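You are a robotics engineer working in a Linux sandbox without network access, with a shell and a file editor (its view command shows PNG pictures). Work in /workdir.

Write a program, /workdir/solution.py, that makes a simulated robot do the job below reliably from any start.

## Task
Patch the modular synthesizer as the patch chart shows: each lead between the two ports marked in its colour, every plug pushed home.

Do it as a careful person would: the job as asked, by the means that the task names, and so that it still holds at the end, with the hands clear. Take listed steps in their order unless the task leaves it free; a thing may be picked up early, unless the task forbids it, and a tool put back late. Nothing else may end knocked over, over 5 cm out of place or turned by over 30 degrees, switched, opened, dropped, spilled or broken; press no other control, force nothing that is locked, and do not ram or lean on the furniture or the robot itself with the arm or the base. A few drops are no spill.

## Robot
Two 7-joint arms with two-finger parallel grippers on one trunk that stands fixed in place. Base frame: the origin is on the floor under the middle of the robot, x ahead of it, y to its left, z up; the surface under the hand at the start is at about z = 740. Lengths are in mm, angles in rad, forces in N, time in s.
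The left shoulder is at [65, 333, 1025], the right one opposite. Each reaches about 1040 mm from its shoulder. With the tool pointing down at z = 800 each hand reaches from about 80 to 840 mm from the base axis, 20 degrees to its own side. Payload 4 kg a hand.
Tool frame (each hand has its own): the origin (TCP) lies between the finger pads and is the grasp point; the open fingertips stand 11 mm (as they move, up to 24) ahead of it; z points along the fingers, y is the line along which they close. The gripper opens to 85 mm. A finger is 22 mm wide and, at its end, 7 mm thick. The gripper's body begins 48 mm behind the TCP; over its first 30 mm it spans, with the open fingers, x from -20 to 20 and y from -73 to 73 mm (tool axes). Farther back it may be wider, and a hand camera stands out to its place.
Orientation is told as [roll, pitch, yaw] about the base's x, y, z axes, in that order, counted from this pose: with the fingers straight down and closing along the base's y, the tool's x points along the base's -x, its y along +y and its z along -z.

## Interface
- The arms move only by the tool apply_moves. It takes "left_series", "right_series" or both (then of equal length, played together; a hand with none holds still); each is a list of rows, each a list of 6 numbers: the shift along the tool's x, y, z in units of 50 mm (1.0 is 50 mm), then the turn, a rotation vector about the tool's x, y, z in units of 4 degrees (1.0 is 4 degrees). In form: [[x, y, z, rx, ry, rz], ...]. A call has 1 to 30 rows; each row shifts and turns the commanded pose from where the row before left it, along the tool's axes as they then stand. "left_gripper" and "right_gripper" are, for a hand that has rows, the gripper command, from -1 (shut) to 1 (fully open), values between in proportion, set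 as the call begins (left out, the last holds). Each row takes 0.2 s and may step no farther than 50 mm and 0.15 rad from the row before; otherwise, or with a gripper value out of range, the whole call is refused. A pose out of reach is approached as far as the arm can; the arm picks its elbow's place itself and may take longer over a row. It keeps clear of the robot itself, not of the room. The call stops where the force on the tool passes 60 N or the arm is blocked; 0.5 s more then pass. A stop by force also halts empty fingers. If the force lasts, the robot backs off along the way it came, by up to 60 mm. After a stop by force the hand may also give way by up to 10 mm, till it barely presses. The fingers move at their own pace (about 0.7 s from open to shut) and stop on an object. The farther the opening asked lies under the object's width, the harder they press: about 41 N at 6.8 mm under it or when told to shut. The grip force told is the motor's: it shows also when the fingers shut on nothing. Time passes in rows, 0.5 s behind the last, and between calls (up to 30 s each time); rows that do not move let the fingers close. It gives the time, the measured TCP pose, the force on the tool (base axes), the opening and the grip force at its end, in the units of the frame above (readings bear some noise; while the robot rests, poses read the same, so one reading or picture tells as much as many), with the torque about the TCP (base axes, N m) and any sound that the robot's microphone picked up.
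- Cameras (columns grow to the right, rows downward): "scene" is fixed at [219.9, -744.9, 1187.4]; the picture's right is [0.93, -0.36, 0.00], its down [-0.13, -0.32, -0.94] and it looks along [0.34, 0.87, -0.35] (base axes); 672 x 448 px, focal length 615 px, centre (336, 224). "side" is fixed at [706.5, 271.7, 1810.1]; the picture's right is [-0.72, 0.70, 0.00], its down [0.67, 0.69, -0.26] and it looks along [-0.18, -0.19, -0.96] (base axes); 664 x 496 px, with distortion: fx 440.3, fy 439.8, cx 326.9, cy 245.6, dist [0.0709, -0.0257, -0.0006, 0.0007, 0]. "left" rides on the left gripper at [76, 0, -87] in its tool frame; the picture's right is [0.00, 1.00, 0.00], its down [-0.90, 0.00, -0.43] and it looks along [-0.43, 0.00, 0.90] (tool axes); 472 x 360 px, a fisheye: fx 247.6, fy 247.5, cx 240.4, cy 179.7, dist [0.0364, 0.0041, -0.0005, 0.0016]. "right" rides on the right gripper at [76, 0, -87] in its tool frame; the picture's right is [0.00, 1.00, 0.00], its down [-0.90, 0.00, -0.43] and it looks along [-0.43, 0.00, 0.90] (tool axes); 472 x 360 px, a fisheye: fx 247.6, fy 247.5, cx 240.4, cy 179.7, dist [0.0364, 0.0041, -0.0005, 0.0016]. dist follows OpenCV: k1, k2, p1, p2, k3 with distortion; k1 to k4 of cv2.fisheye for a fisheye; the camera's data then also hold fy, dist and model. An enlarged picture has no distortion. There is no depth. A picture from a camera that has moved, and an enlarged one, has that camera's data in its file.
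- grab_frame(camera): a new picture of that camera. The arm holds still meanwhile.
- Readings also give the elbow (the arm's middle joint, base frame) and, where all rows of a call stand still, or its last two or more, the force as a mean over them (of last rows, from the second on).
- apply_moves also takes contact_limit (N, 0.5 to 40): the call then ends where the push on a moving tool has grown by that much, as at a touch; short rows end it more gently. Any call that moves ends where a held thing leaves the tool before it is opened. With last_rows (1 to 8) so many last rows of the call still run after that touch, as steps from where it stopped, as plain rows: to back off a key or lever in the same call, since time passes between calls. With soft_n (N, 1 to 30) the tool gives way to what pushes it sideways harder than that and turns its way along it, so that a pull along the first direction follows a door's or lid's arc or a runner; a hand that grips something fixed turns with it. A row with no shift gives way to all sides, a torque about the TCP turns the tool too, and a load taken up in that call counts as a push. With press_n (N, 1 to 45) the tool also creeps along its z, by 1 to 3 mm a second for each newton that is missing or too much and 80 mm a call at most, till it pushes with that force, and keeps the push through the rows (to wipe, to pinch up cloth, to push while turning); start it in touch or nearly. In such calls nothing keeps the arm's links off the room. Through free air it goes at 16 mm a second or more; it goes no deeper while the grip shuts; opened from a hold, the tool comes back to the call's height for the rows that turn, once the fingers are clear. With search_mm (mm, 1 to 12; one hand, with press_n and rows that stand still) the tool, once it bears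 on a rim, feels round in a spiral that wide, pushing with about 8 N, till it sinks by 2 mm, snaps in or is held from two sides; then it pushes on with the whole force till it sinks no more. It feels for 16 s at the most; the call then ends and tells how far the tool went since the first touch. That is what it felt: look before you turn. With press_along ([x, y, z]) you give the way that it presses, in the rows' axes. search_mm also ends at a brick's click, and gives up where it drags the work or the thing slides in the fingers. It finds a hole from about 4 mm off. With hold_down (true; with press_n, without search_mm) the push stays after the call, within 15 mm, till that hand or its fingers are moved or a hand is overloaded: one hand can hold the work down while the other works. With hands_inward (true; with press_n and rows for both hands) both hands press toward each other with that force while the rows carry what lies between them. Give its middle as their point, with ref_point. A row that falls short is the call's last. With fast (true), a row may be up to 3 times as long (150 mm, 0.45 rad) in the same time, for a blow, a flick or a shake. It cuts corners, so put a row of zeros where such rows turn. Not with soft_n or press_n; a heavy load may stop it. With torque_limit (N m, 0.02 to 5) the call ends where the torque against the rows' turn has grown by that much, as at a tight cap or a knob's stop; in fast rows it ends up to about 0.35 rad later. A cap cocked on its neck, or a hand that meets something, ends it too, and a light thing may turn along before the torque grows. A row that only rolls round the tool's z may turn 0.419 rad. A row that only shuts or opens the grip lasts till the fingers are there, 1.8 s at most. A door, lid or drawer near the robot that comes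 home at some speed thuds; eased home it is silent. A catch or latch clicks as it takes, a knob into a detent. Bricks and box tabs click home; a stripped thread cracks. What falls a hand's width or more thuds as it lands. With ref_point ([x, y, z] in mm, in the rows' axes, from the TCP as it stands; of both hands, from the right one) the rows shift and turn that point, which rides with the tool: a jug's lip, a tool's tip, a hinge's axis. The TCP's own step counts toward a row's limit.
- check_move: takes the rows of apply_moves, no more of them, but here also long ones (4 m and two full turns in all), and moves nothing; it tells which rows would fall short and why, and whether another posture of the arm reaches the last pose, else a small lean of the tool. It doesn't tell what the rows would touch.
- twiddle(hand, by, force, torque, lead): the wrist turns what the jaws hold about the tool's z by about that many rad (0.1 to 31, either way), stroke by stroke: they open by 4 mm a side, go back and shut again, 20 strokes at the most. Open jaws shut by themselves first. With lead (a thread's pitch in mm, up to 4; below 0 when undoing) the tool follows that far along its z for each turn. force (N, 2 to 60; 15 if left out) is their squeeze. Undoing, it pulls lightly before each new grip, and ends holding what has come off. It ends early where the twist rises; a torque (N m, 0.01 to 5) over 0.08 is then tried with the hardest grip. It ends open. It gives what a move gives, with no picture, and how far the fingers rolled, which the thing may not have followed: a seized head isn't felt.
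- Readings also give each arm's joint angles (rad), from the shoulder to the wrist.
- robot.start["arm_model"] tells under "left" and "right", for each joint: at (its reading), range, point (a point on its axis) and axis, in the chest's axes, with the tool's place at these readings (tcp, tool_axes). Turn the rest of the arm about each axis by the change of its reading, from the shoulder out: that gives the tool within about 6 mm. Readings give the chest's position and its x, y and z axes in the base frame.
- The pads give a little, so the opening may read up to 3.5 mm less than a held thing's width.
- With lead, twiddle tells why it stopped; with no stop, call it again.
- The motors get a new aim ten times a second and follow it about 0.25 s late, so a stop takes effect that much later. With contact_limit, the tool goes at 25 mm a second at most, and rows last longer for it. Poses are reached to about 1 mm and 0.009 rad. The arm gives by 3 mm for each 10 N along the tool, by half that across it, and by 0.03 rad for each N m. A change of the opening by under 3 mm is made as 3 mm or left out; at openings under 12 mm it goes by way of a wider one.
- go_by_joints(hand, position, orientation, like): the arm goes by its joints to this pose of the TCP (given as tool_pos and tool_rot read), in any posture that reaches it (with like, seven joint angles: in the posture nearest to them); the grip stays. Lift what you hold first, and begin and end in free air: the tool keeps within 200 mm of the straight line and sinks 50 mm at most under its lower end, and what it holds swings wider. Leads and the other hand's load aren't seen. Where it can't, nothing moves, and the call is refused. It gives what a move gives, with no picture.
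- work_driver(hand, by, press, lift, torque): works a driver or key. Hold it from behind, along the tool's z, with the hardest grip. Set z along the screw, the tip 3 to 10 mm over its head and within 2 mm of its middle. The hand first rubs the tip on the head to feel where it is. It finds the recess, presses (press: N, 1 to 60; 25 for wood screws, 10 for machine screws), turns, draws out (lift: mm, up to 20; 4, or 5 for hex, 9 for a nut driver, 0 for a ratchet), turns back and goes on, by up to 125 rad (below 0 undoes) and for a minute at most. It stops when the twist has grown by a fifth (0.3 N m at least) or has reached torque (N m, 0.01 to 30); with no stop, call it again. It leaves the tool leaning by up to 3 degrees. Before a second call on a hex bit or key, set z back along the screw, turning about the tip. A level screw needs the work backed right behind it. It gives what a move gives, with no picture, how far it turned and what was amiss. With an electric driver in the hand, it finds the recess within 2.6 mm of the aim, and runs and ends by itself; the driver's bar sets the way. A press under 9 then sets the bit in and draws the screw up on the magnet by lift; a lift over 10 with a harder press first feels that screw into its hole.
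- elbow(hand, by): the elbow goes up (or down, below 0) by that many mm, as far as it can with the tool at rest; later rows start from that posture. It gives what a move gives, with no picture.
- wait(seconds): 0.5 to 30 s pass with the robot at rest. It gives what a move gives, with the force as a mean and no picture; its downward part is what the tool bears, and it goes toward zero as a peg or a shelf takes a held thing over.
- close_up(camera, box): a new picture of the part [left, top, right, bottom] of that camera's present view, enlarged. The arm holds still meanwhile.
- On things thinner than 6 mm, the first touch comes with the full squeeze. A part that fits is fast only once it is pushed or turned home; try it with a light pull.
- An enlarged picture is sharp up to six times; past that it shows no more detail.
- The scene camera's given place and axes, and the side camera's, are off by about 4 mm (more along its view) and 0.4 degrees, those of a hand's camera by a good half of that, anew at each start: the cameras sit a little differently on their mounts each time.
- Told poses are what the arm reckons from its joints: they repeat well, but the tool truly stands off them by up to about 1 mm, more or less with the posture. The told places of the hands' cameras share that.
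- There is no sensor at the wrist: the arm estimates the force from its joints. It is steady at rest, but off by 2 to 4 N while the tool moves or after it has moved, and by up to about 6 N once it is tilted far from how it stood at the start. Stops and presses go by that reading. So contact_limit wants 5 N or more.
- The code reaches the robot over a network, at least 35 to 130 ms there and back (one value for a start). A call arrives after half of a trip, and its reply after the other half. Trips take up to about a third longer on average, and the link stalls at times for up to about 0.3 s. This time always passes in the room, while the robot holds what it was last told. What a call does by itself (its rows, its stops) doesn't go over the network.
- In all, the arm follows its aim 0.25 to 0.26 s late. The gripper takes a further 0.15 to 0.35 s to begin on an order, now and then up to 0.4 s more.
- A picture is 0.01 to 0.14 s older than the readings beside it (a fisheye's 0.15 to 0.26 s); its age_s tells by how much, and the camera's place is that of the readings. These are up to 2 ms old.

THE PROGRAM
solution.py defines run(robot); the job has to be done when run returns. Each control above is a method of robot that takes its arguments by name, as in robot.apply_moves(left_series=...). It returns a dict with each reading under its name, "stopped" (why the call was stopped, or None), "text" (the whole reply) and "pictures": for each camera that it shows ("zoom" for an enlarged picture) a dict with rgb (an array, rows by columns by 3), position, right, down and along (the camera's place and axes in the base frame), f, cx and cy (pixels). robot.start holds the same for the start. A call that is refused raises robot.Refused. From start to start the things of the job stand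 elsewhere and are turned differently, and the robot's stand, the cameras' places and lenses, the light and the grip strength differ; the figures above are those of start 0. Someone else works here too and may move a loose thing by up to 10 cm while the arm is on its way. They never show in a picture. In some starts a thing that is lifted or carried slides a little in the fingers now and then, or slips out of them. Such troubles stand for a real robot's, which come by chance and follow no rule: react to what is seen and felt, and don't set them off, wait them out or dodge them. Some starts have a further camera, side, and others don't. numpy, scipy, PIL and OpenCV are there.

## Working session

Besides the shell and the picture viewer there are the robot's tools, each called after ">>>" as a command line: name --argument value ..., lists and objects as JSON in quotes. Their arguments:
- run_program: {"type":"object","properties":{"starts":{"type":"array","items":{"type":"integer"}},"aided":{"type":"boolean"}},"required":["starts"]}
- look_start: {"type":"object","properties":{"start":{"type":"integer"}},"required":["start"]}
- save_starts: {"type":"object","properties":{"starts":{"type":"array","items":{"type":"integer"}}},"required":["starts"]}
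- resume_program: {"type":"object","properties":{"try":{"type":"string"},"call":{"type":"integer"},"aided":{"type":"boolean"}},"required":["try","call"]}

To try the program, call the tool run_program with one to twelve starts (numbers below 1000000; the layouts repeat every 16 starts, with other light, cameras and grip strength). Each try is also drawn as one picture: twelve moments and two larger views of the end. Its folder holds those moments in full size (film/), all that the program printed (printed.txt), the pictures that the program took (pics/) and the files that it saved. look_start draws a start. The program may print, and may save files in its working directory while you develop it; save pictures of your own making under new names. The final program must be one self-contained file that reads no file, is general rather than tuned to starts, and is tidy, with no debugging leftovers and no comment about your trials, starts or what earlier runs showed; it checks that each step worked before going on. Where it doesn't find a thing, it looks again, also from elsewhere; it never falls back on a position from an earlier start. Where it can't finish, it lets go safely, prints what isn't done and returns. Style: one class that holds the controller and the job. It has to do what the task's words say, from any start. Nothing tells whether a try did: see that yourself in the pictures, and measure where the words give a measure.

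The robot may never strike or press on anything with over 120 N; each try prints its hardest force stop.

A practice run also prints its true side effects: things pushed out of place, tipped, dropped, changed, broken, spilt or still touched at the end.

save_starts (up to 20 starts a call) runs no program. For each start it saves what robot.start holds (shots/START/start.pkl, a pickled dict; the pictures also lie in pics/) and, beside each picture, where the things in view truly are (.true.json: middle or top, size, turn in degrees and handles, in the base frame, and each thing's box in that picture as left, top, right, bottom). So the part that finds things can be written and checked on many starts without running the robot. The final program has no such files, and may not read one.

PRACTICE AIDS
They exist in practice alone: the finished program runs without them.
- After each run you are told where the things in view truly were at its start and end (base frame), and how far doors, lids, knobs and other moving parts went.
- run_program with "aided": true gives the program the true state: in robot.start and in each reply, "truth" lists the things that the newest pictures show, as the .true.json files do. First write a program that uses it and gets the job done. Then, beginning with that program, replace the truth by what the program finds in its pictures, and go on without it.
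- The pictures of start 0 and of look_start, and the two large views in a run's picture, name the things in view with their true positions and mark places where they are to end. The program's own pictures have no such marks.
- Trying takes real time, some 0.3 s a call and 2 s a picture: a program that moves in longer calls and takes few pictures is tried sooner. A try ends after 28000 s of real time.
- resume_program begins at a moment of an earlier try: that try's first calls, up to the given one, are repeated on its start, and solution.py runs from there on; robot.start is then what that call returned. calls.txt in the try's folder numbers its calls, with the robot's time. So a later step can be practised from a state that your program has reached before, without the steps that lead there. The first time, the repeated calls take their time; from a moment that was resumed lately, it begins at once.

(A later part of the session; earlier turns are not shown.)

```bash
cd /workdir && wc -l main.py dev.py && sed -n 1,420p main.py
```

```text
 1389 main.py
  101 dev.py
 1490 total
"""Patch a modular synthesizer as its chart shows.

A plug that lies on the table can only be taken from above, across its barrel, and cannot be pushed
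home in that grip. So one hand lifts a lead by one plug, the other hand takes the plug that dangles,
tip down, and the first hand lets go and takes its own plug anew in the same way. Then each hand
finds its jack with its own camera and presses its plug home. Lengths are in mm, angles in degrees.
"""
import collections
import functools
import itertools
import math

import cv2
import numpy as np
from scipy.ndimage import map_coordinates, minimum_filter1d
from scipy.optimize import least_squares
from scipy.spatial.transform import Rotation

UP = np.array([0.0, 0.0, 1.0])
SIDE = {"left": 1, "right": -1}
OTHER = {"left": "right", "right": "left"}
TOOL_AT_ZERO = np.diag([-1.0, 1.0, -1.0])

# Hue and its tolerance for each colour of lead; black is told by its darkness.
HUES = {"red": (-2, 12), "orange": (22, 11), "yellow": (47, 13), "green": (133, 35),
        "blue": (224, 22), "purple": (276, 26)}

# The panel, in its own axes: to the right, away from the robot, up. A jack is (column, row from the far side).
JACKS = {(c, r): np.array([(c - 2.5) * 48, (1 - r) * 33, 0.0]) for c in range(6) for r in range(3)}
KNOBS = np.array([[(c - 2.5) * 48, 73.0, 18.0] for c in range(6)])
FIELD = (-144.0, 144.0, -53.5, 87.5)
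CASE = (-161.0, 161.0, -59.5, 93.5)
CARD = (-170.0, 170.0, -135.0, 135.0)
TABLE_GUESS, PANEL_HEIGHT = 740.0, 49.3
MAP_SCALE = 0.6

# A plug's place is the middle of its barrel, its axis points to the tip.
BARREL_RADIUS, CABLE_RADIUS, PIN, SEATED = 4.5, 1.8, 14.0, 12.8
SLOPE = 36.0
PLUG_IN_TOOL = np.array([-6.2, 0.0, 20.4])
PIN_IN_TOOL = PLUG_IN_TOOL + 20 * np.array([-math.cos(math.radians(SLOPE)), 0.0, math.sin(math.radians(SLOPE))])

# How far the arm gives along the tool's axes for each newton on a plug that it holds.
GIVE = np.array([0.7, 0.7, 0.3])

# The gripper as boxes in the tool frame (low corner, high corner), and the arm's reach to its wrist.
GRIPPER = np.array([[[-11, -22, -14], [11, 22, 24]], [[-20, -42, -48], [20, 42, -14]],
                    [[-22, -66, -80], [22, 66, -48]], [[-54, -50, -170], [98, 50, -80]]], float)
GRIPPER_CORNERS = np.array([corner for box in GRIPPER for corner in itertools.product(*box.T)])
WRIST_BACK, WRIST_NEAR, WRIST_FAR = 310.0, 262.0, 712.0

# A wall stands on the left: how near to the panel's middle till it is measured, and the wrist's room from it.
WALL_GUESS, WRIST_ROOM = 385.0, 95.0

# Where a plug dangles while it changes hands: over the free table before the synthesizer.
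HANDOVER = np.array([400.0, 0.0, 865.0])

# A way to take a lying lead: whether it is barred, its cost, the plug (place, axis), where the fingers shut, the
# tool's pose, and how far behind the plug that is. The cable is held less firmly, so a grasp on it costs more.
Grasp = collections.namedtuple("Grasp", "barred cost plug place pose behind")
CABLE_COST = 12.0


def unit(v):
    v = np.asarray(v, float)
    return v / np.linalg.norm(v, axis=-1, keepdims=True)


def heading(azimuth):
    return np.array([math.cos(math.radians(azimuth)), math.sin(math.radians(azimuth)), 0.0])


def turn(axis, angle):
    return Rotation.from_rotvec(unit(axis) * math.radians(angle)).as_matrix()


def pointing(azimuth, slope):
    """Tool axes for fingers that point this way and this far below level, with the camera on top."""
    s, c = math.sin(math.radians(slope)), math.cos(math.radians(slope))
    z, x = c * heading(azimuth) - s * UP, s * heading(azimuth) + c * UP
    return np.column_stack([x, np.cross(z, x), z])


def from_above(axis):
    """Tool axes to take a lying plug across its barrel, with the camera over the cable."""
    return pointing(math.degrees(math.atan2(-axis[1], -axis[0])), 90)


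def between(start, end, fraction):
    """The pose (place, axes) at this fraction of the straight way from one pose to another."""
    rotation = Rotation.from_matrix(start[1].T @ end[1]).as_rotvec()
    return start[0] + fraction * np.subtract(end[0], start[0]), start[1] @ cv2.Rodrigues(rotation * fraction)[0]


def apart(one, other):
    """The distance and the angle between two poses."""
    return np.linalg.norm(np.subtract(one[0], other[0])), math.degrees(Rotation.from_matrix(one[1].T @ other[1]).magnitude())


def around(place, reach):
    """The corners of a box that reaches this far to either side of a place."""
    return place + np.array(list(itertools.product((-1, 1), repeat=3))) * reach


def hides(plate, extent, eye, places):
    """Which places a flat plate (origin, axes) of this extent hides from an eye."""
    eye, places = ((points - plate[0]) @ np.linalg.inv(plate[1]).T for points in (eye, places))
    u, v, _ = (eye + (places - eye) * eye[2] / (eye[2] - places[:, 2:])).T
    return (eye[2] * places[:, 2] < 0) & (u > extent[0] - 4) & (u < extent[1] + 4) & (v > extent[2] - 4) & (v < extent[3] + 4)


def gripper_gap(points):
    """How far points of the tool frame lie outside the gripper; below 0 they are inside it."""
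    beyond = np.maximum(GRIPPER[:, 0] - points[..., None, :], points[..., None, :] - GRIPPER[:, 1])
    return (np.linalg.norm(np.maximum(beyond, 0), axis=-1) + np.minimum(beyond.max(-1), 0)).min(-1)


def project(picture, points):
    """The pixels (column, row) at which a picture shows points of the base frame."""
    d = np.asarray(points, float) - picture["position"]
    x, y, z = d @ picture["right"], d @ picture["down"], d @ picture["along"]
    if picture.get("model") == "fisheye":
        r = np.hypot(x, y) + 1e-9
        t = np.arctan2(r, z)
        gain = t * np.polyval([*picture["dist"][::-1], 1.0], t * t) / r
    else:
        gain = 1.0 / np.maximum(z, 1.0)
    return np.stack([picture["f"] * x * gain + picture["cx"],
                     picture.get("fy", picture["f"]) * y * gain + picture["cy"]], -1)


def sample(image, pixels):
    return map_coordinates(image, [pixels[..., 1], pixels[..., 0]], order=1, cval=0.0)


def plane_grid(origin, axes, extent, scale):
    """Points of a plane, laid out as a picture of it from above."""
    u, v = np.meshgrid(np.arange(extent[0], extent[1] + 1e-6, scale), np.arange(extent[3], extent[2] - 1e-6, -scale))
    return origin + u[..., None] * axes[:, 0] + v[..., None] * axes[:, 1]


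def rectify(picture, grid):
    pixels = project(picture, grid).astype(np.float32)
    return cv2.remap(picture["rgb"], pixels[..., 0], pixels[..., 1], cv2.INTER_LINEAR).astype(np.float32)


def balanced_hsv(rgb):
    """Hue, saturation and value, with the picture's colour cast taken out."""
    rgb = cv2.GaussianBlur(rgb.astype(np.float32), (0, 0), 0.7) + 1
    grey = rgb.mean(2, keepdims=True)
    cast = np.median((rgb / grey)[grey[..., 0] >= np.percentile(grey, 40)], axis=0)
    return cv2.split(cv2.cvtColor((rgb / cast).astype(np.float32), cv2.COLOR_RGB2HSV))


def surround(image, size):
    """The brightness that would be there without the dark marks narrower than size pixels."""
    return cv2.morphologyEx(image, cv2.MORPH_CLOSE, np.ones((int(size) | 1,) * 2, np.uint8)) + 1


def peak(scores):
    """The highest score and its place (column, row), to a fraction of a pixel."""
    _, best, _, (x, y) = cv2.minMaxLoc(scores)
    place = np.array([x, y], float)
    for k, (line, i) in enumerate(((scores[y], x), (scores[:, x], y))):
        if 0 < i < len(line) - 1:
            place[k] += 0.5 * (line[i + 1] - line[i - 1]) / (2 * line[i] - line[i - 1] - line[i + 1] + 1e-12)
    return best, place


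class Patcher:
    """The robot's controller and the job. A step that goes wrong raises RuntimeError and is tried anew."""

    def __init__(self, robot):
        self.robot = robot
        self.state = robot.start
        self.arms = robot.start["arm_model"]
        self.chest = np.array(robot.start["chest position"], float)
        self.lens = {hand: (robot.start["pictures"][hand], self.pose(hand)) for hand in SIDE}
        self.camera_shift = {hand: np.zeros(3) for hand in SIDE}
        self.hold = {hand: None for hand in SIDE}
        self.behind = {hand: 0.0 for hand in SIDE}
        self.way_out = {hand: [] for hand in SIDE}
        self.panel = self.panel_map = self.table = self.wall = self.card = self.chart = None
        self.sighted = {}
        self.missed = []
        self.seated = {}
        self.proud = {}
        self.failures = 0
        self.random = np.random.default_rng(0)

    # ------------------------------------------------------------------ arms

    def pose(self, hand):
        axes = Rotation.from_euler("xyz", self.state[hand + "_tool_rot"]).as_matrix() @ TOOL_AT_ZERO
        return np.array(self.state[hand + "_tool_pos"], float), axes

    def call(self, control, **arguments):
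        """Use a control, keep its readings, and notice a plug that has left the fingers."""
        self.state = reply = getattr(self.robot, control)(**arguments)
        if reply["stopped"] and any(self.hold.values()):
            self.state = self.robot.wait(seconds=0.8)
        for hand in SIDE:
            if self.hold[hand] and self.state[hand + "_width"] < 0.4:
                self.hold[hand] = None
                raise RuntimeError(f"the lead slipped out of the {hand} hand")
            if self.hold[hand] == "upright" and not self.on_barrel(hand):
                self.hold[hand] = "askew"
                raise RuntimeError(f"the plug slid in the {hand} hand")
        return reply

    def on_barrel(self, hand):
        return 7.5 < self.state[hand + "_width"] < 10.5

    def shoulder(self, hand):
        return self.chest + self.arms[hand]["point"][1]

    def wrist_offset(self, hand, place, axes):
        return place - WRIST_BACK * axes[:, 2] - self.shoulder(hand)

    def clear_of_shoulder(self, hand, place, axes):
        """The place, raised if the arm cannot fold far enough for it."""
        offset = self.wrist_offset(hand, place, axes)
        if np.linalg.norm(offset) >= WRIST_NEAR:
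            return place
        return place + UP * (math.sqrt(WRIST_NEAR ** 2 - offset[:2] @ offset[:2]) - offset[2])

    def within_reach(self, hand, place, axes):
        """The tool axes, leant toward the shoulder as far as needed to reach the place."""
        hinge = np.cross(place - self.shoulder(hand), UP)
        for lean in range(0, 46, 2):
            leant = turn(hinge, lean) @ axes
            if np.linalg.norm(self.wrist_offset(hand, place, leant)) <= WRIST_FAR:
                break
        return leant

    def forward(self, hand, angles):
        """The tool's place and axes and each joint's point and axis at these joint angles."""
        arm = self.arms[hand]
        axes, shift, points, directions = np.eye(3), self.chest, [], []
        for point, axis, change in zip(np.array(arm["point"]), unit(arm["axis"]), angles - np.array(arm["at"])):
            points.append(axes @ point + shift)
            directions.append(axes @ axis)
            axes = axes @ cv2.Rodrigues(axis * change)[0]
            shift = points[-1] - axes @ point
        return axes @ arm["tcp"] + shift, axes @ np.array(arm["tool_axes"]).T, np.array(points), np.array(directions)

    def posture(self, hand, place, axes, same_wrist):
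        """Joint angles for a pose, with the elbow up and a little inward, and the wrist bent upward or as it is now."""
        angles = np.array([0.3, 0.6, 0.3, 1.8, 1.5, -0.8, 0.0])
        for _ in range(100):
            tool, tool_axes, points, directions = self.forward(hand, angles)
            line = unit(points[5] - points[1]) * SIDE[hand]
            up, elbow = unit(UP - line * line[2]), points[3] - points[1]
            lean = unit(elbow) @ unit((points[5] - points[1]) * [1, 1, 0])
            swivel = max(np.interp(-axes[2, 2], [0.7, 0.95], [10, 25]), np.interp(lean, [0.1, 0.45], [28, 10]))
            error = np.r_[(place - tool) / 300, Rotation.from_matrix(axes @ tool_axes.T).as_rotvec(),
                          math.radians(swivel) - math.atan2(elbow @ np.cross(line, up), elbow @ up)]
            if abs(error).max() < 1e-3:
                break
            jacobian = np.vstack([np.cross(directions, tool - points).T / 300, directions.T,
                                  np.r_[directions[:3] @ line, np.zeros(4)]])
            step = jacobian.T @ np.linalg.solve(jacobian @ jacobian.T + 1e-3 * np.eye(7), error)
            angles += step * min(1.0, 0.4 / abs(step).max())
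        wrist = np.sign(self.state[hand + "_joint angles"][5]) if same_wrist else -1
        for middle, sign in ((1, 1), (3, 1), (5, wrist)):
            if angles[middle] * sign < 0:
                angles[middle - 1:middle + 2] += math.pi, -2 * angles[middle], math.pi
        return (angles + math.pi) % (2 * math.pi) - math.pi

    def swing(self, hand, place, axes, same_wrist=False):
        """Go to a pose by the joints, which also sets the arm's posture; by rows if there is no such way."""
        place = self.clear_of_shoulder(hand, np.asarray(place, float), axes)
        orientation = Rotation.from_matrix(axes @ TOOL_AT_ZERO).as_euler("xyz").tolist()
        for like in (self.posture(hand, place, axes, same_wrist).tolist(), list(self.state[hand + "_joint angles"])):
            try:
                reply = self.call("go_by_joints", hand=hand, position=place.tolist(), orientation=orientation, like=like)
            except self.robot.Refused:
                continue
            if reply["stopped"]:
                raise RuntimeError(f"the {hand} arm was stopped: {reply['stopped']}")
            return
        self.play(self.rows({hand: (place, axes)}, 30))
        if not self.is_at(hand, place, axes):
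            raise RuntimeError(f"the {hand} arm found no way")

    def is_at(self, hand, place, axes):
        distance, angle = apart(self.pose(hand), (self.clear_of_shoulder(hand, place, axes), axes))
        return distance < 12 and angle < 6

    def glide(self, targets):
        """Take one hand, or both by turns, along a straight way in short swings, so that no elbow strays."""
        starts = {hand: self.pose(hand) for hand in targets}
        distance, angle = np.max([apart(starts[hand], targets[hand]) for hand in targets], axis=0)
        count = math.ceil(max(distance / (75 if len(targets) == 2 else 200), angle / 45))
        leeway = np.clip(0.1 * distance + 0.4 * angle, 6, 30)
        done = 0.0
        while max(distance, angle) > 2 and done < 0.999:
            for shorter in (1, 0.7, 0.5, 0.35, 0.25):
                fraction = min(1.0, done + shorter / count)
                poses = {hand: between(starts[hand], targets[hand], fraction) for hand in targets}
                if all(self.straying(hand, *pose) < leeway for hand, pose in poses.items()):
                    break
            for hand in sorted(poses, key=lambda each: -apart(poses[each], self.pose(OTHER[each]))[0]):
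                self.swing(hand, *poses[hand], same_wrist=True)
            done = fraction

    def straying(self, hand, place, axes):
        """How far the tool would leave the straight line half way through a swing to this pose."""
        place = self.clear_of_shoulder(hand, place, axes)
        halfway = (self.posture(hand, place, axes, True) + self.state[hand + "_joint angles"]) / 2
        return np.linalg.norm(self.forward(hand, halfway)[0] - (place + self.pose(hand)[0]) / 2)

    def rows(self, targets, step):
        """Rows that ease each hand along a straight way to its target, round the shoulder if need be."""
        def count(starts, ends, spare):
            distance, angle = np.max([apart(starts[hand], ends[hand]) for hand in targets], axis=0)
            return max(1, math.ceil(spare * max(distance / step, angle / 8)))

        starts = before = {hand: self.pose(hand) for hand in targets}
        series = {hand: [] for hand in targets}
        for even in np.linspace(0, 1, count(starts, targets, 1.3) + 1)[1:]:
            eased = 0.5 * even + 0.25 * (1 - math.cos(math.pi * even))
            poses = {hand: between(starts[hand], targets[hand], eased) for hand in targets}
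            poses = {hand: (self.clear_of_shoulder(hand, *pose), pose[1]) for hand, pose in poses.items()}
            parts = np.linspace(0, 1, count(before, poses, 1) + 1)
            for hand in targets:
                way = [between(before[hand], poses[hand], part) for part in parts]
                series[hand] += [[*(a.T @ (q - p) / 50), *(Rotation.from_matrix(a.T @ b).as_rotvec(degrees=True) / 4)]
                                 for (p, a), (q, b) in zip(way, way[1:])]
            before = poses
        return series

    def play(self, series, opening=None):
        """Play rows for one or both hands, in as many calls as it takes."""
        for first in range(0, len(next(iter(series.values()))), 29):
            arguments = {hand + "_series": rows[first:first + 29] + [[0.0] * 6] for hand, rows in series.items()}
            if opening is not None:
                arguments.update({hand + "_gripper": opening / 42.5 - 1 for hand in series})
            stopped = self.call("apply_moves", **arguments)["stopped"]
            if stopped:
                raise RuntimeError(f"a move was stopped: {stopped}")

    def move_together(self, targets, step=45.0, opening=None):
        """Move one or both hands by rows; where an arm falls short, it goes the rest of the way by its joints."""
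        targets = {hand: (np.asarray(place, float), axes) for hand, (place, axes) in targets.items()}
        self.play(self.rows(targets, step), opening)
        for hand, target in targets.items():
            if not self.is_at(hand, *target):
                self.swing(hand, *target, same_wrist=True)

    def move(self, hand, place, axes=None, step=45.0, opening=None):
        self.move_together({hand: (place, self.pose(hand)[1] if axes is None else axes)}, step, opening)

    def grip(self, hand, opening):
        """Open or shut the fingers, and wait till they are there or press on something."""
        self.hold[hand] = None
        self.call("apply_moves", **{hand + "_series": [[0.0] * 6], hand + "_gripper": opening / 42.5 - 1})
        if abs(self.state[hand + "_width"] - opening) > 3 and self.state[hand + "_grasp_force"] < 10:
            self.call("wait", seconds=0.8)

    def take(self, hand, hold, what, behind=0.0):
        """Shut the fingers on a plug's barrel, or on the cable this far behind it, or else open them again."""
        opening = self.state[hand + "_width"]
        self.grip(hand, 0)
        if not (1.5 < self.state[hand + "_width"] < 4.5 if behind else self.on_barrel(hand)):
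            self.grip(hand, opening)
            raise RuntimeError(f"{what} was missed")
        self.hold[hand], self.behind[hand] = hold, behind

    def feel(self, hand, direction, distance, step=1.5):
        """Move a hand this way in short steps till it touches; tells whether it did."""
        start, axes = self.pose(hand)
        for _ in range(8):
            before = (self.pose(hand)[0] - start) @ direction
            count = min(30, round((distance - before) / step))
            if count < 1:
                return False
            self.call("apply_moves", **{hand + "_series": [[*(axes.T @ direction * step / 50), 0, 0, 0]] * count},
                      contact_limit=6)
            if (self.pose(hand)[0] - start) @ direction < before + 0.7 * step:
                return True
        return True

    def touch_down(self, hand, ease):
        """Lower a hand till it touches, and ease it off again; gives the fingertips' height over the table."""
        axes = self.pose(hand)[1]
        lowest = self.table + abs(axes[2]) @ [11, self.state[hand + "_width"] / 2 + 7, 24]
        if not self.feel(hand, -UP, self.pose(hand)[0][2] - lowest - 10, step=4):
            self.feel(hand, -UP, 25)
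        height = self.pose(hand)[0][2] - lowest
        self.move(hand, self.pose(hand)[0] + (ease if height < 2.5 else 0.3) * UP, axes)
        return height

    def back_out(self, hand):
        """Leave the synthesizer or the table by the way that the hand came."""
        while self.way_out[hand]:
            self.move(hand, *self.way_out[hand].pop(), step=25)

    def points_down(self, hand):
        return self.pose(hand)[1][2, 2] < -0.85

    def parked(self, hand):
        """The pose of a hand that is out of the way: up and to its own side."""
        y = self.wall - WRIST_ROOM - 85 if hand == "left" else -265.0
        return np.array([450.0, y, 1070.0]), pointing(-80 * SIDE[hand], 80)

    def wayside(self, hand, place):
        """A pose between a place and the parked one, so that the hand turns and tilts one after the other."""
        middle = (place + self.parked(hand)[0]) / 2
        room = (self.wall - WRIST_ROOM - 25 - middle[1]) / 250 if hand == "left" else 1.0
        return middle, pointing(-SIDE[hand] * math.degrees(math.asin(np.clip(room, 0, 0.85))), SLOPE)

    def park(self, hand):
        self.back_out(hand)
        if self.pose(hand)[0][2] < 1015 and not self.points_down(hand):
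            self.glide({hand: self.wayside(hand, self.pose(hand)[0])})
        if max(apart(self.pose(hand), self.parked(hand))) > 10:
            self.swing(hand, *self.parked(hand))

    # --------------------------------------------------------------- cameras
```

```bash
cd /workdir && sed -n 420,900p main.py
```

```text
    # --------------------------------------------------------------- cameras

    def look(self, hand, pixels=None, margin=10):
        """A picture from a hand's camera, enlarged on these pixels of its view if any are given."""
        if pixels is None:
            picture = self.robot.grab_frame(camera=hand)["pictures"][hand]
        else:
            size = np.array(self.lens[hand][0]["rgb"].shape[1::-1])
            low = np.clip(pixels.min(0) - margin, size * [0.1, 0.0], size * 0.9 - 70)
            high = np.clip(pixels.max(0) + margin, low + 70, size * 0.9)
            picture = self.robot.close_up(camera=hand, box=[int(v) for v in (*low, *high)])["pictures"]["zoom"]
        return {**picture, "position": picture["position"] + self.pose(hand)[1] @ self.camera_shift[hand]}

    def zoom(self, hand, points, margin=6):
        """A picture from a hand's camera, enlarged on these points."""
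        (place, axes), (lens, (lens_place, lens_axes)) = self.pose(hand), self.lens[hand]
        return self.look(hand, project(lens, lens_place + (points - place) @ axes @ lens_axes.T), margin)

    def calibrate(self, hand):
        """Find how the camera sits on its mount, from the outline of the open fingertips."""
        place, axes = self.pose(hand)
        half = self.state[hand + "_width"] / 2
        outline, outward = [], []
        for s in (-1, 1):
            for a, b, normal in (([8.1, s * (half + 1.5), 11.6], [8.1, s * (half + 5.5), 11.6], UP),
                                 ([6.1, s * half, 11.6], [-9.3, s * half, 11.6], [0, -s, 0]),
                                 ([-11.3, s * half, 8.6], [-11.3, s * half, -12], [0, -s, 0])):
                outline.append(place + np.linspace(a, b, 8) @ axes.T)
                outward.append(axes @ normal)
        outline = np.array(outline)
        picture = self.zoom(hand, outline.reshape(-1, 3), margin=16)
        grey = cv2.GaussianBlur(picture["rgb"].astype(np.float32).mean(2), (0, 0), 0.8)
        pixels = project(picture, outline)
        normals = unit(pixels[:, -1] - pixels[:, 0])[:, ::-1] * [-1, 1]
        normals *= np.sign(((project(picture, outline[:, 0] + outward) - pixels[:, 0]) * normals).sum(1))[:, None]
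        shift = np.zeros(3)
        for reach in (26, 8):
            across = np.arange(-reach, reach, 0.25)
            probes = project(picture, outline - shift)[:, :, None] + across[:, None] * normals[:, None, None]
            steepest = np.gradient(sample(grey, probes), axis=2).argmax(2)
            edges = np.take_along_axis(probes, steepest[..., None, None], 2)[:, :, 0]
            fit = least_squares(lambda x: ((project(picture, outline - x) - edges) * normals[:, None]).sum(2).ravel(),
                                shift, loss="cauchy", f_scale=reach / 8)
            shift = fit.x
        if np.mean(abs(fit.fun) < 2) < 0.75 or np.linalg.norm(shift) > 12:
            return False
        self.camera_shift[hand] += axes.T @ shift
        return True

    # ------------------------------------------------------- panel and chart

    def on_panel(self, points, panel=None):
        origin, axes = panel or self.panel
        return origin + np.asarray(points, float) @ axes.T

    def in_panel(self, points):
        return (np.asarray(points, float) - self.panel[0]) @ self.panel[1]

    def panel_yaw(self):
        return math.degrees(math.atan2(self.panel[1][1, 1], self.panel[1][0, 1]))

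    @staticmethod
    def corners(extent):
        return np.array([[u, v, 0.0] for u in extent[:2] for v in extent[2:]])

    @staticmethod
    def panel_sketch(scale):
        """How the panel roughly looks: a light field with dark jacks, labels and knobs in a dark case."""
        u, v, _ = np.moveaxis(plane_grid(np.zeros(3), np.eye(3), CASE, scale), -1, 0)
        sketch = ((u > FIELD[0]) & (u < FIELD[1]) & (v > FIELD[2]) & (v < FIELD[3])).astype(np.float32)
        across = u % 48 - 24
        sketch[np.hypot(across, v - KNOBS[0, 1]) < 9] = 0
        sketch[(abs(across) < 13) & (abs(v - 51) < 4)] = 0.6
        for row in (-33, 0, 33):
            sketch[np.hypot(across, v - row) < 5] = 0.5
            sketch[(abs(across) < 11) & (abs(v - row + 11.5) < 3)] = 0.65
        return sketch

    def spot_panel(self, picture):
        """Where in a picture the panel roughly lies, or None."""
        sketch, extent, scale = self.panel_sketch(2.0), (-420, 420, -300, 300), 2.0
        middle = np.array([630.0, picture["position"][1], TABLE_GUESS + PANEL_HEIGHT])
        best, panel = 0.5, None
        for yaw in np.arange(-45, 46, 2.5):
            axes = np.column_stack([heading(yaw - 90), heading(yaw), UP])
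            grid = plane_grid(middle, axes, extent, scale)
            view = np.log(rectify(picture, grid).mean(2) + 30)
            score, (x, y) = peak(cv2.matchTemplate(view, sketch, cv2.TM_CCOEFF_NORMED))
            if score > best:
                best, panel = score, (grid[round(y), round(x)] - axes @ [CASE[0], CASE[3], 0], axes)
        return panel

    def fit_panel(self, picture, panel, marks, seen_at):
        """The panel's pose that shows its marks where they were seen, and how far off each one stays."""
        pixels = project(picture, self.on_panel(seen_at, panel))
        pixel_size = np.linalg.norm(panel[0] - picture["position"]) / picture["f"]

        def moved(x):
            return panel[0] + x[:3], cv2.Rodrigues(x[3:] / 100)[0] @ panel[1]

        def misfit(x):
            errors = (project(picture, self.on_panel(marks, moved(x))) - pixels) * pixel_size
            return np.r_[errors.ravel(), moved(x)[1][:2, 2] * 20]

        fit = least_squares(misfit, np.zeros(6), loss="soft_l1", f_scale=0.3)
        return moved(fit.x), np.hypot(*fit.fun[:-2].reshape(-1, 2).T)

    def fit_jacks(self, picture, panel):
        """The panel's pose from the rings of its empty jacks, or None."""
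        scale, marks = 0.4, np.array(list(JACKS.values()))
        radius = np.hypot(*np.mgrid[-20:21, -20:21]) * scale
        for reach in (15, 6, 5):
            view = np.log(rectify(picture, plane_grid(*panel, CASE, scale)).mean(2) + 12)
            rings = 0
            for ring in (2, 3, 4.2, 5.4):
                band = np.exp(-(radius - ring) ** 2 / 0.72)
                kernel = band * (radius - np.average(radius, weights=band))
                rings = rings + cv2.filter2D(view, -1, kernel / abs(kernel).sum()) ** 2
            seen_at = []
            for u, v, _ in marks:
                corner = np.round(np.array([u - CASE[0], CASE[3] - v]) / scale).astype(int) - reach
                x, y = corner + peak(rings[corner[1]:, corner[0]:][:2 * reach + 1, :2 * reach + 1])[1]
                seen_at.append([CASE[0] + x * scale, CASE[3] - y * scale, 0])
            panel, errors = self.fit_panel(picture, panel, marks, seen_at)
        return panel if np.sum(errors < 0.6) >= 15 else None

    @staticmethod
    def ink(picture, panel, margin):
        """The panel's print as seen from above, free of shadows and of coloured cables."""
        extent = np.array(CASE) + MAP_SCALE * margin * np.array([-1, 1, -1, 1])
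        _, saturation, value = balanced_hsv(rectify(picture, plane_grid(*panel, extent, MAP_SCALE)))
        darkness = np.clip(1 - value / surround(value, 5 / MAP_SCALE), 0, 0.5) * (saturation < 0.42) * (value > 8)
        return cv2.GaussianBlur(darkness, (0, 0), 1.0)

    def match_panel(self, picture, panel, reach):
        """The panel's pose from its labels, as far as they show between the cables, or None."""
        labels = [jack + [0, -10, 0] for jack in JACKS.values()] + [[u, 51, 0] for u in KNOBS[:, 0]]
        wide, high = 34, 14
        for margin in (int(reach / MAP_SCALE), 7):
            view = self.ink(picture, panel, margin)
            marks, scores = [], []
            for u, v, _ in labels:
                x, y = round((u - CASE[0]) / MAP_SCALE), round((CASE[3] - v) / MAP_SCALE)
                window = view[y - high:y + high + 1 + 2 * margin, x - wide:x + wide + 1 + 2 * margin]
                patch = self.panel_map[y - high:y + high + 1, x - wide:x + wide + 1]
                scores.append(cv2.matchTemplate(window + 0.01 * self.random.random(window.shape, np.float32),
                                                patch, cv2.TM_CCOEFF_NORMED))
                marks.append([u, v, 0.0])
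            votes = sum(cv2.dilate(np.maximum(s, 0) ** 3, np.ones((5, 5))) for s in scores)
            low = np.maximum(np.round(peak(votes)[1]).astype(int) - 7, 0)
            peaks = [peak(s[low[1]:low[1] + 15, low[0]:low[0] + 15]) for s in scores]
            good = np.array([score > 0.6 for score, _ in peaks])
            if good.sum() < 5:
                return None
            shifts = np.array([[*((low + place - margin) * MAP_SCALE * [1, -1]), 0] for _, place in peaks])
            panel, errors = self.fit_panel(picture, panel, np.array(marks)[good], (marks + shifts)[good])
        return panel if np.sum(errors < 0.6) >= max(5, 0.6 * len(errors)) else None

    def chart_diagrams(self, picture):
        """Every framed drawing of the panel in a picture: its corners and a straightened view."""
        value = picture["rgb"].astype(np.float32).max(2)
        dark = value < 0.6 * surround(cv2.GaussianBlur(value, (0, 0), 1), 21)
        outlines, family = cv2.findContours(dark.astype(np.uint8), cv2.RETR_CCOMP, cv2.CHAIN_APPROX_SIMPLE)
        holes = {}
        for outline, links in zip(outlines, family[0] if outlines else []):
            if links[3] >= 0 and cv2.contourArea(outline) > 300:
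                holes.setdefault(links[3], []).append(outline)
        size = plane_grid(np.zeros(3), np.eye(3), CASE, 0.5).shape[1::-1]
        field = (self.corners(FIELD)[[1, 3, 2, 0], :2] - [CASE[0], CASE[3]]) * [2, -2]
        for parts in holes.values():
            hull = cv2.convexHull(np.vstack(parts))
            quad = cv2.approxPolyDP(hull, 0.03 * cv2.arcLength(hull, True), True)[:, 0].astype(np.float32)
            if len(quad) == 4 and cv2.contourArea(quad) > 4000:
                quad = quad[np.argsort(np.arctan2(*(quad - quad.mean(0)).T[::-1]))]
                mapping = cv2.getPerspectiveTransform(quad, field.astype(np.float32))
                yield quad, cv2.warpPerspective(picture["rgb"], mapping, size)

    @staticmethod
    def chart_marks(view):
        """The pair of jacks that a straightened diagram marks in each colour, or None if it is unclear."""
        hue, saturation, value = balanced_hsv(view)
        grid = plane_grid(np.zeros(3), np.eye(3), CASE, 0.5)
        marks = {}
        for jack, place in JACKS.items():
            radius = np.linalg.norm(grid - place, axis=2)
            dot, paper = (radius > 2.5) & (radius < 4.2), (radius > 8) & (radius < 16)
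            if np.median(saturation[dot]) > 0.35:
                tint = np.degrees(np.angle(np.exp(1j * np.radians(hue[dot])).mean()))
                colour = min(HUES, key=lambda name: abs((tint - HUES[name][0] + 180) % 360 - 180))
                marks.setdefault(colour, []).append(jack)
            elif np.median(value[dot]) < 0.45 * np.median(value[paper]):
                marks.setdefault("black", []).append(jack)
        return marks if marks and all(len(pair) == 2 for pair in marks.values()) else None

    # ----------------------------------------------------------------- plugs

    @staticmethod
    def colour_map(picture, colour, near):
        """How much each pixel looks like a lead of this colour that is about at the point near."""
        if "hsv" not in picture:
            picture["hsv"] = balanced_hsv(picture["rgb"])
        hue, saturation, value = picture["hsv"]
        pixels_per_mm = picture["f"] / np.linalg.norm(near - picture["position"])
        if colour == "black":
            value = value / surround(value, 24 * pixels_per_mm)
            likeness = np.clip((0.82 - value) / 0.3, 0, 1) * np.clip((0.2 - saturation * value) / 0.08, 0, 1)
        else:
            off = ((hue - HUES[colour][0] + 180) % 360 - 180) / HUES[colour][1]
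            tint = saturation * np.exp(-off ** 4)
            purest = cv2.dilate(cv2.blur(tint, (2, 2)), np.ones((int(10 * pixels_per_mm) | 1,) * 2))
            likeness = np.clip((tint / np.maximum(purest, 0.45) - 0.3) / 0.45, 0, 1)
        return cv2.GaussianBlur(likeness.astype(np.float32), (0, 0), 0.6 * pixels_per_mm)

    @staticmethod
    def plug_scores(views, places, axes):
        """How well plugs at these poses fit the views (picture, colour map): 1 at best."""
        probes = [(t, s * o, 0, w) for s in (-1, 1) for t in (-10, -6, -2, 2, 6, 10) for o, w in ((3.5, 1), (5.6, -1))]
        probes += [(t, s * o, rim, w) for s in (-1, 1) for t, o, rim, w in (
            (11, 2.8, 3.3, 1.5), (13.3, 3.0, 3.3, -1.5), (-16, 2.2, 0, 0.7), (-17, 4.8, 0, -0.7),
            (-22, 0.8, 0, 0.7), (-22, 3.8, 0, -0.7), (-29, 0, 0, 0.7), (33, 0, 0, -0.7))]
        along, across, rim, weight = np.array(probes).T
        total = 0
        for picture, likeness in views:
            sight = unit(places - picture["position"])
            sideways = unit(np.cross(axes, sight))
            edge = np.cross(sideways, axes) * -np.sign((sight * axes).sum(1))[:, None]
            points = (places[:, None] + along[:, None] * axes[:, None] + across[:, None] * sideways[:, None]
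                      + rim[:, None] * edge[:, None])
            total = total + sample(likeness, project(picture, points)) @ weight
        return total / len(views) / weight[weight > 0].sum()

    def refine_plug(self, views, place, axis, free):
        """The best-fitting plug pose near this one; free masks the base axes along which it may change."""
        for spread in (2.0, 1.3, 0.9, 0.6, 0.4, 0.25, 0.15, 0.1):
            places = place + spread * self.random.normal(size=(250, 3)) * free
            axes = unit(axis + spread * 0.06 * self.random.normal(size=(250, 3)) * free)
            best = np.argsort(-self.plug_scores(views, places, axes))[:8]
            place, axis = places[best].mean(0), unit(axes[best].mean(0))
        return self.plug_scores(views, place[None], axis[None])[0], place, axis

    def best_plugs(self, views, places, axes, free, count):
        """Up to count distinct plugs, from every pairing of these places and axes, the best first."""
        places = places[np.all([sample(m, project(p, places)) > 0.55 for p, m in views], axis=0)]
        places = places[self.random.permutation(len(places))[:6000]]
        if not len(places):
            return []
        scores = np.array([self.plug_scores(views, places, np.tile(axis, (len(places), 1))) for axis in axes])
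        found = []
        for _ in range(count + 3):
            k, i = np.unravel_index(scores.argmax(), scores.shape)
            if scores[k, i] < 0.25:
                break
            found.append(self.refine_plug(views, places[i], axes[k], free))
            scores[:, np.linalg.norm(places - places[i], axis=1) < 12] = 0
        plugs = []
        for plug in sorted(found, key=lambda f: -f[0]):
            if all(np.linalg.norm(plug[1] - other[1]) > 14 for other in plugs):
                plugs.append(plug)
        return plugs[:count]

    @staticmethod
    def trace_cable(picture, likeness, place, axis, steps):
        """The way of the cable over the table from a lying plug, in steps of 5 mm, and how clearly each step shows."""
        ways, bearings, scores = (place - 25 * axis)[None, None], np.arctan2([-axis[1]], [-axis[0]]), np.zeros((1, 0))
        for _ in range(steps):
            bearings = (bearings[:, None] + np.radians([-20, -8, 0, 8, 20])).ravel()
            ahead = np.column_stack([np.cos(bearings), np.sin(bearings), 0 * bearings])
            ways, scores = np.repeat(ways, 5, axis=0), np.repeat(scores, 5, axis=0)
            ends = ways[:, -1] + 5 * ahead
            on, *beside = (sample(likeness, project(picture, ends + s * np.cross(ahead, UP))) for s in (0, -5, 5))
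            ways, scores = np.hstack([ways, ends[:, None]]), np.column_stack([scores, on - np.maximum(*beside)])
            keep = np.argsort(-scores.sum(1))[:80]
            ways, bearings, scores = ways[keep], bearings[keep], scores[keep]
        return ways[0, 1:], scores[0]

    def lying_plugs(self, picture, colour, middle, reach, least):
        """The plugs of this colour that lie within reach of the point middle and fit this well, the clearest first."""
        middle = np.r_[middle[:2], self.table + BARREL_RADIUS]
        places = plane_grid(middle, np.eye(3), (-reach, reach, -reach, reach), 2.0).reshape(-1, 3)
        eye = picture["position"]
        in_view = ((places - eye) @ (picture["down"] - 0.15 * picture["along"]) < 0) & (places[:, 1] < self.wall)
        in_view &= ~hides(self.panel, CASE, eye, places) & ~hides(self.card, CARD, eye, places)
        view = picture, self.colour_map(picture, colour, middle)
        plugs = self.best_plugs([view], places[in_view], [heading(a) for a in range(0, 360, 10)], np.array([1, 1, 0]), 4)
        enlarged = picture.get("model") != "fisheye"

        def is_plug(score, place, axis):
            barrel = [place + t * axis + s * np.cross(axis, UP) for t in (-8, -4, 0, 4, 8) for s in (-3, 3)]
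            if score < least or enlarged and sample(view[1], project(picture, barrel)).mean() < 0.87:
                return False
            return self.trace_cable(*view, place, axis, 7 if enlarged else 20)[1].mean() > 0.3

        return [plug for plug in plugs if is_plug(*plug)][:2]

    # ---------------------------------------------------------------- survey

    def unfold(self):
        """Bring both arms into their working posture and find how their cameras sit."""
        down = pointing(180, 90)
        self.move_together({"left": ([450, 300, 1080], down), "right": ([450, -150, 1080], down)})
        for hand in ("right", "left"):
            for x, y in ((380, 150), (350, 110), (410, 200)):
                self.swing(hand, [x, SIDE[hand] * y, 980], pointing(-80 * SIDE[hand], 45))
                if self.calibrate(hand):
                    break

    def find_panel(self):
        """Measure the panel and keep a map of its print."""
        self.swing("right", [400, -260, 1050], pointing(80, 80))
        for x, y in ((480, 210), (480, 40), (540, 270), (420, 130)):
            self.glide({"left": ([x, y, 1000], pointing(-35, 50))})
            rough = self.spot_panel(self.look("left"))
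            if rough:
                self.glide({"left": (rough[0] + [-105, 65, 195], pointing(-30, 56))})
                rough = self.spot_panel(self.look("left"))
            if rough:
                picture = self.zoom("left", self.on_panel(self.corners(CASE), rough))
                self.panel = self.fit_jacks(picture, rough)
                if self.panel:
                    self.panel_map = self.ink(picture, self.panel, 0)
                    self.table, self.wall = self.panel[0][2] - PANEL_HEIGHT, self.panel[0][1] + WALL_GUESS
                    return
        raise RuntimeError("the synthesizer was not found")

    def find_card(self, views):
        """Measure the card that the chart is on, from the corners of its diagram in these views (picture, corners)."""
        def card(x):
            return x[:3], x[5] * np.column_stack([heading(x[3] - 90), pointing(x[3], -x[4])[:, [2, 0]]])

        def misfit(x):
            diagram = self.on_panel(self.corners(FIELD)[[1, 3, 2, 0]], card(x))
            errors = [project(picture, diagram) - quad for picture, quad in views]
            return np.r_[np.ravel(errors), (self.on_panel(self.corners(CARD)[0], card(x))[2] - self.table) / 3]

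        self.card = card(least_squares(misfit, [*(self.panel[0] + [250, 0, 100]), 0, 60, 1.2]).x)

    def read_chart(self):
        """The pair of jacks for each colour, as two looks at the chart agree on it."""
        readings = []
        for x, y, azimuth in ((-40, 130, -28), (-20, 100, -24), (-60, 120, -35), (-30, 40, -15), (-30, -20, -5)):
            self.glide({"left": (self.panel[0] + [x, y, 220], pointing(azimuth, 28))})
            for rough, _ in self.chart_diagrams(self.look("left")):
                picture = self.look("left", rough)
                for quad, view in self.chart_diagrams(picture):
                    marks = self.chart_marks(view)
                    readings.append((marks, (picture, quad)))
                    views = [view for other, view in readings if other == marks]
                    if marks and len(views) > 1:
                        self.find_card(views)
                        return marks
        raise RuntimeError("the chart could not be read")

    def find_wall(self, picture):
        """Measure where the wall stands, from the dark line at its foot."""
        middle = np.array([picture["position"][0], self.panel[0][1], self.table])
        grid = plane_grid(middle, np.eye(3), (-300, 300, 320, 480), 1.0)
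        view = np.log(rectify(picture, grid).mean(2) + 5)
        darkness = np.percentile(surround(view, 15) - 1 - view, 30, axis=1)
        if darkness.max() > 0.05:
            self.wall = grid[darkness.argmax(), 0, 1]

    def look_for(self, colours):
        """Look down on the table from one place after another till these leads are sighted."""
        x, y, _ = self.panel[0]
        left = self.wall - WRIST_ROOM - 35
        lookouts = [("left", x - 20, left, -90), ("right", x - 20, y - 265, 90), ("left", 400, 130, -90),
                    ("right", 400, -120, 90), ("left", x + 80, left - 15, 90), ("right", x + 60, y - 280, -90),
                    ("left", 420, left - 15, 90), ("right", 400, 0, -90)]
        for hand in SIDE:
            self.park(hand)
        for number, (hand, x, y, azimuth) in enumerate(lookouts):
            self.park(OTHER[hand])
            place = np.array([x, y, 1020.0])
            self.swing(hand, place, self.within_reach(hand, place, pointing(azimuth, 90)))
            picture = self.look(hand)
            if number == 0:
                self.find_wall(picture)
            for colour in [colour for colour in colours if colour not in self.sighted]:
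                for _, place, _ in self.lying_plugs(picture, colour, self.pose(hand)[0], 290, 0.45):
                    if all(np.linalg.norm(place - known) > 20 for known, _ in self.sighted.get(colour, [])):
                        close_up = self.zoom(hand, around(place, [80, 80, 0]))
                        for _, *plug in self.lying_plugs(close_up, colour, place, 60, 0.62 - 0.02 * self.failures):
                            self.sighted.setdefault(colour, []).append(plug)
            if all(colour in self.sighted for colour in colours):
                return

    # -------------------------------------------------------------- planning

    def at_jack(self, jack, azimuth, back=0.0, up=0.0):
        """The tool's pose with its plug home in a jack, or this far behind and above that."""
        bearing = self.panel_yaw() + azimuth
        axes = pointing(bearing, SLOPE)
        return self.on_panel(JACKS[jack]) + (SEATED + up) * UP - back * heading(bearing) - axes @ PLUG_IN_TOOL, axes

    @staticmethod
    @functools.lru_cache(maxsize=None)
    def crowding(jack, azimuth, other):
        """How much a hand that comes to a jack from this side meets the plug in another one, or the knobs."""
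        axes, heights = pointing(90 + azimuth, SLOPE), np.arange(10.0, 130.0, 10.0)
        points, weights = (KNOBS, 1.0) if other is None else (JACKS[other] + heights[:, None] * UP, (30 / (heights + 10)) ** 2)
        way = [JACKS[jack] + (SEATED + up) * UP - back * heading(90 + azimuth) for back, up in ((0, 0), (0, 22), (30, 40), (70, 75))]
        gaps = np.min([gripper_gap((points - plug) @ axes + PLUG_IN_TOOL) for plug in way], axis=0)
        return float(np.sum(weights * np.maximum(0, 14 - gaps) ** 2))

    def approaches(self, hand, jack, leading):
        """The sides from which a hand may come to a jack, each with how awkward it is for the arm."""
        costs = {}
        for inward in range(-15, 41, 5) if leading else range(-40, 101, 5):
            azimuth = -SIDE[hand] * inward
            wrist = self.wrist_offset(hand, *self.at_jack(jack, azimuth))
            costs[azimuth] = (0.02 * (inward - 10) ** 2 + 3 * max(0, WRIST_NEAR + 10 - np.linalg.norm(wrist)) ** 2
                              + max(0, np.linalg.norm(wrist) - WRIST_FAR) ** 2
                              + max(0, (wrist + self.shoulder(hand))[1] + WRIST_ROOM - self.wall) ** 2)
        return costs

    def best_approach(self, costs, jack, taken):
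        """The least cost of coming to a jack past the plugs in the taken ones, and the side for it."""
        return min((cost + sum(self.crowding(jack, azimuth, other) for other in [None, *taken]), azimuth)
                   for azimuth, cost in costs.items())

    def plan_order(self, chart):
        """The order of the leads in which the seated plugs are least in the way of the later ones."""
        sides = {jack: self.approaches(hand, jack, hand == "left")
                 for pair in chart.values() for hand, jack in zip(SIDE, pair)}

        @functools.lru_cache(maxsize=None)
        def rest(done):
            taken, plans = [jack for colour in done for jack in chart[colour]], []
            for colour in sorted(set(chart) - done):
                first, second = chart[colour]
                cost, order = rest(done | {colour})
                plans.append((cost + self.best_approach(sides[first], first, taken)[0]
                              + self.best_approach(sides[second], second, taken + [first])[0], [colour] + order))
            return min(plans, default=(0.0, []))

        return rest(frozenset())[1]

    # ---------------------------------------------------------- taking a lead

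    def nearer_hand(self, place):
        return "left" if place[1] > min(self.panel[0][1], 100) else "right"

    def shunned(self, place):
        """How much a place on the table is to be avoided: under the patched leads, where a grasp failed, or far off."""
        u, v, _ = self.in_panel(place)
        under_leads = bool(self.seated) and abs(u) < CASE[1] + 15 and v > 0
        return 6 * under_leads + 6 * sum(np.linalg.norm(place - missed) < 12 for missed in self.missed) + place[0] / 1000

    def grasp_pose(self, hand, place, axis, radius=BARREL_RADIUS):
        """The handiest lean of the tool over a lying plug or cable: how awkward it is, and the tool's pose."""
        plugs = [JACKS[jack] + height * UP for jack in self.seated for height in (20, 40, 60)]
        solid = np.vstack([*plane_grid(*self.panel, CASE, 6.0), *plane_grid(*self.card, CARD, 6.0),
                           self.on_panel([*KNOBS, *plugs])])
        solid = solid[np.linalg.norm((solid - place)[:, :2], axis=1) < 220]
        leans = []
        for pitch, roll in itertools.product(range(-24, 25, 8), range(-20, 21, 2)):
            axes = turn(np.cross(axis, UP), pitch) @ turn(axis, roll) @ from_above(axis)
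            tool = place - (26 - radius) * axes[:, 2]
            raised_finger = (2 + 12 / radius) * abs(math.sin(math.radians(roll)))
            reach = np.linalg.norm(self.wrist_offset(hand, tool, axes))
            stretch = max(0, reach - WRIST_FAR, WRIST_NEAR - reach)
            leans.append((25 * (1 + axes[2, 2]) + 15 * max(0, raised_finger - 0.5) ** 2 + stretch ** 2 / 8, tool, axes))
        best = math.inf, None
        for cost, tool, axes in sorted(leans, key=lambda lean: lean[0]):
            if cost < best[0]:
                leftmost = max((GRIPPER_CORNERS @ axes[1]).max(), 0.7 * WRIST_ROOM - WRIST_BACK * axes[1, 2])
                gap = min(gripper_gap((solid - tool) @ axes).min(initial=99), self.wall - tool[1] - leftmost)
                best = min(best, (cost + max(0, 14 - gap) ** 2 / 8, (tool, axes)), key=lambda option: option[0])
        return best

    def choose_grasp(self, hand, colour, middle, close):
        """Look at a lying lead, from high up or close by, and choose how to take it: by a plug if that is handy,
        else by the cable behind a plug."""
        reach = 20 if close else 100
        picture = self.zoom(hand, around(middle, [reach + 45, reach + 45, 0]))
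        plugs = self.lying_plugs(picture, colour, middle, reach, 0.52 if close else 0.45)
        if not plugs:
            raise RuntimeError(f"the {colour} lead is no longer where it was")
        likeness = {each: self.colour_map(picture, each, middle) for each in [*HUES, "black"]}
        others = np.max([image for each, image in likeness.items() if each != colour], axis=0)
        along, beside = np.meshgrid(np.arange(-13, 14, 2.0), np.r_[-19:-4:2.0, 5:20:2.0])
```

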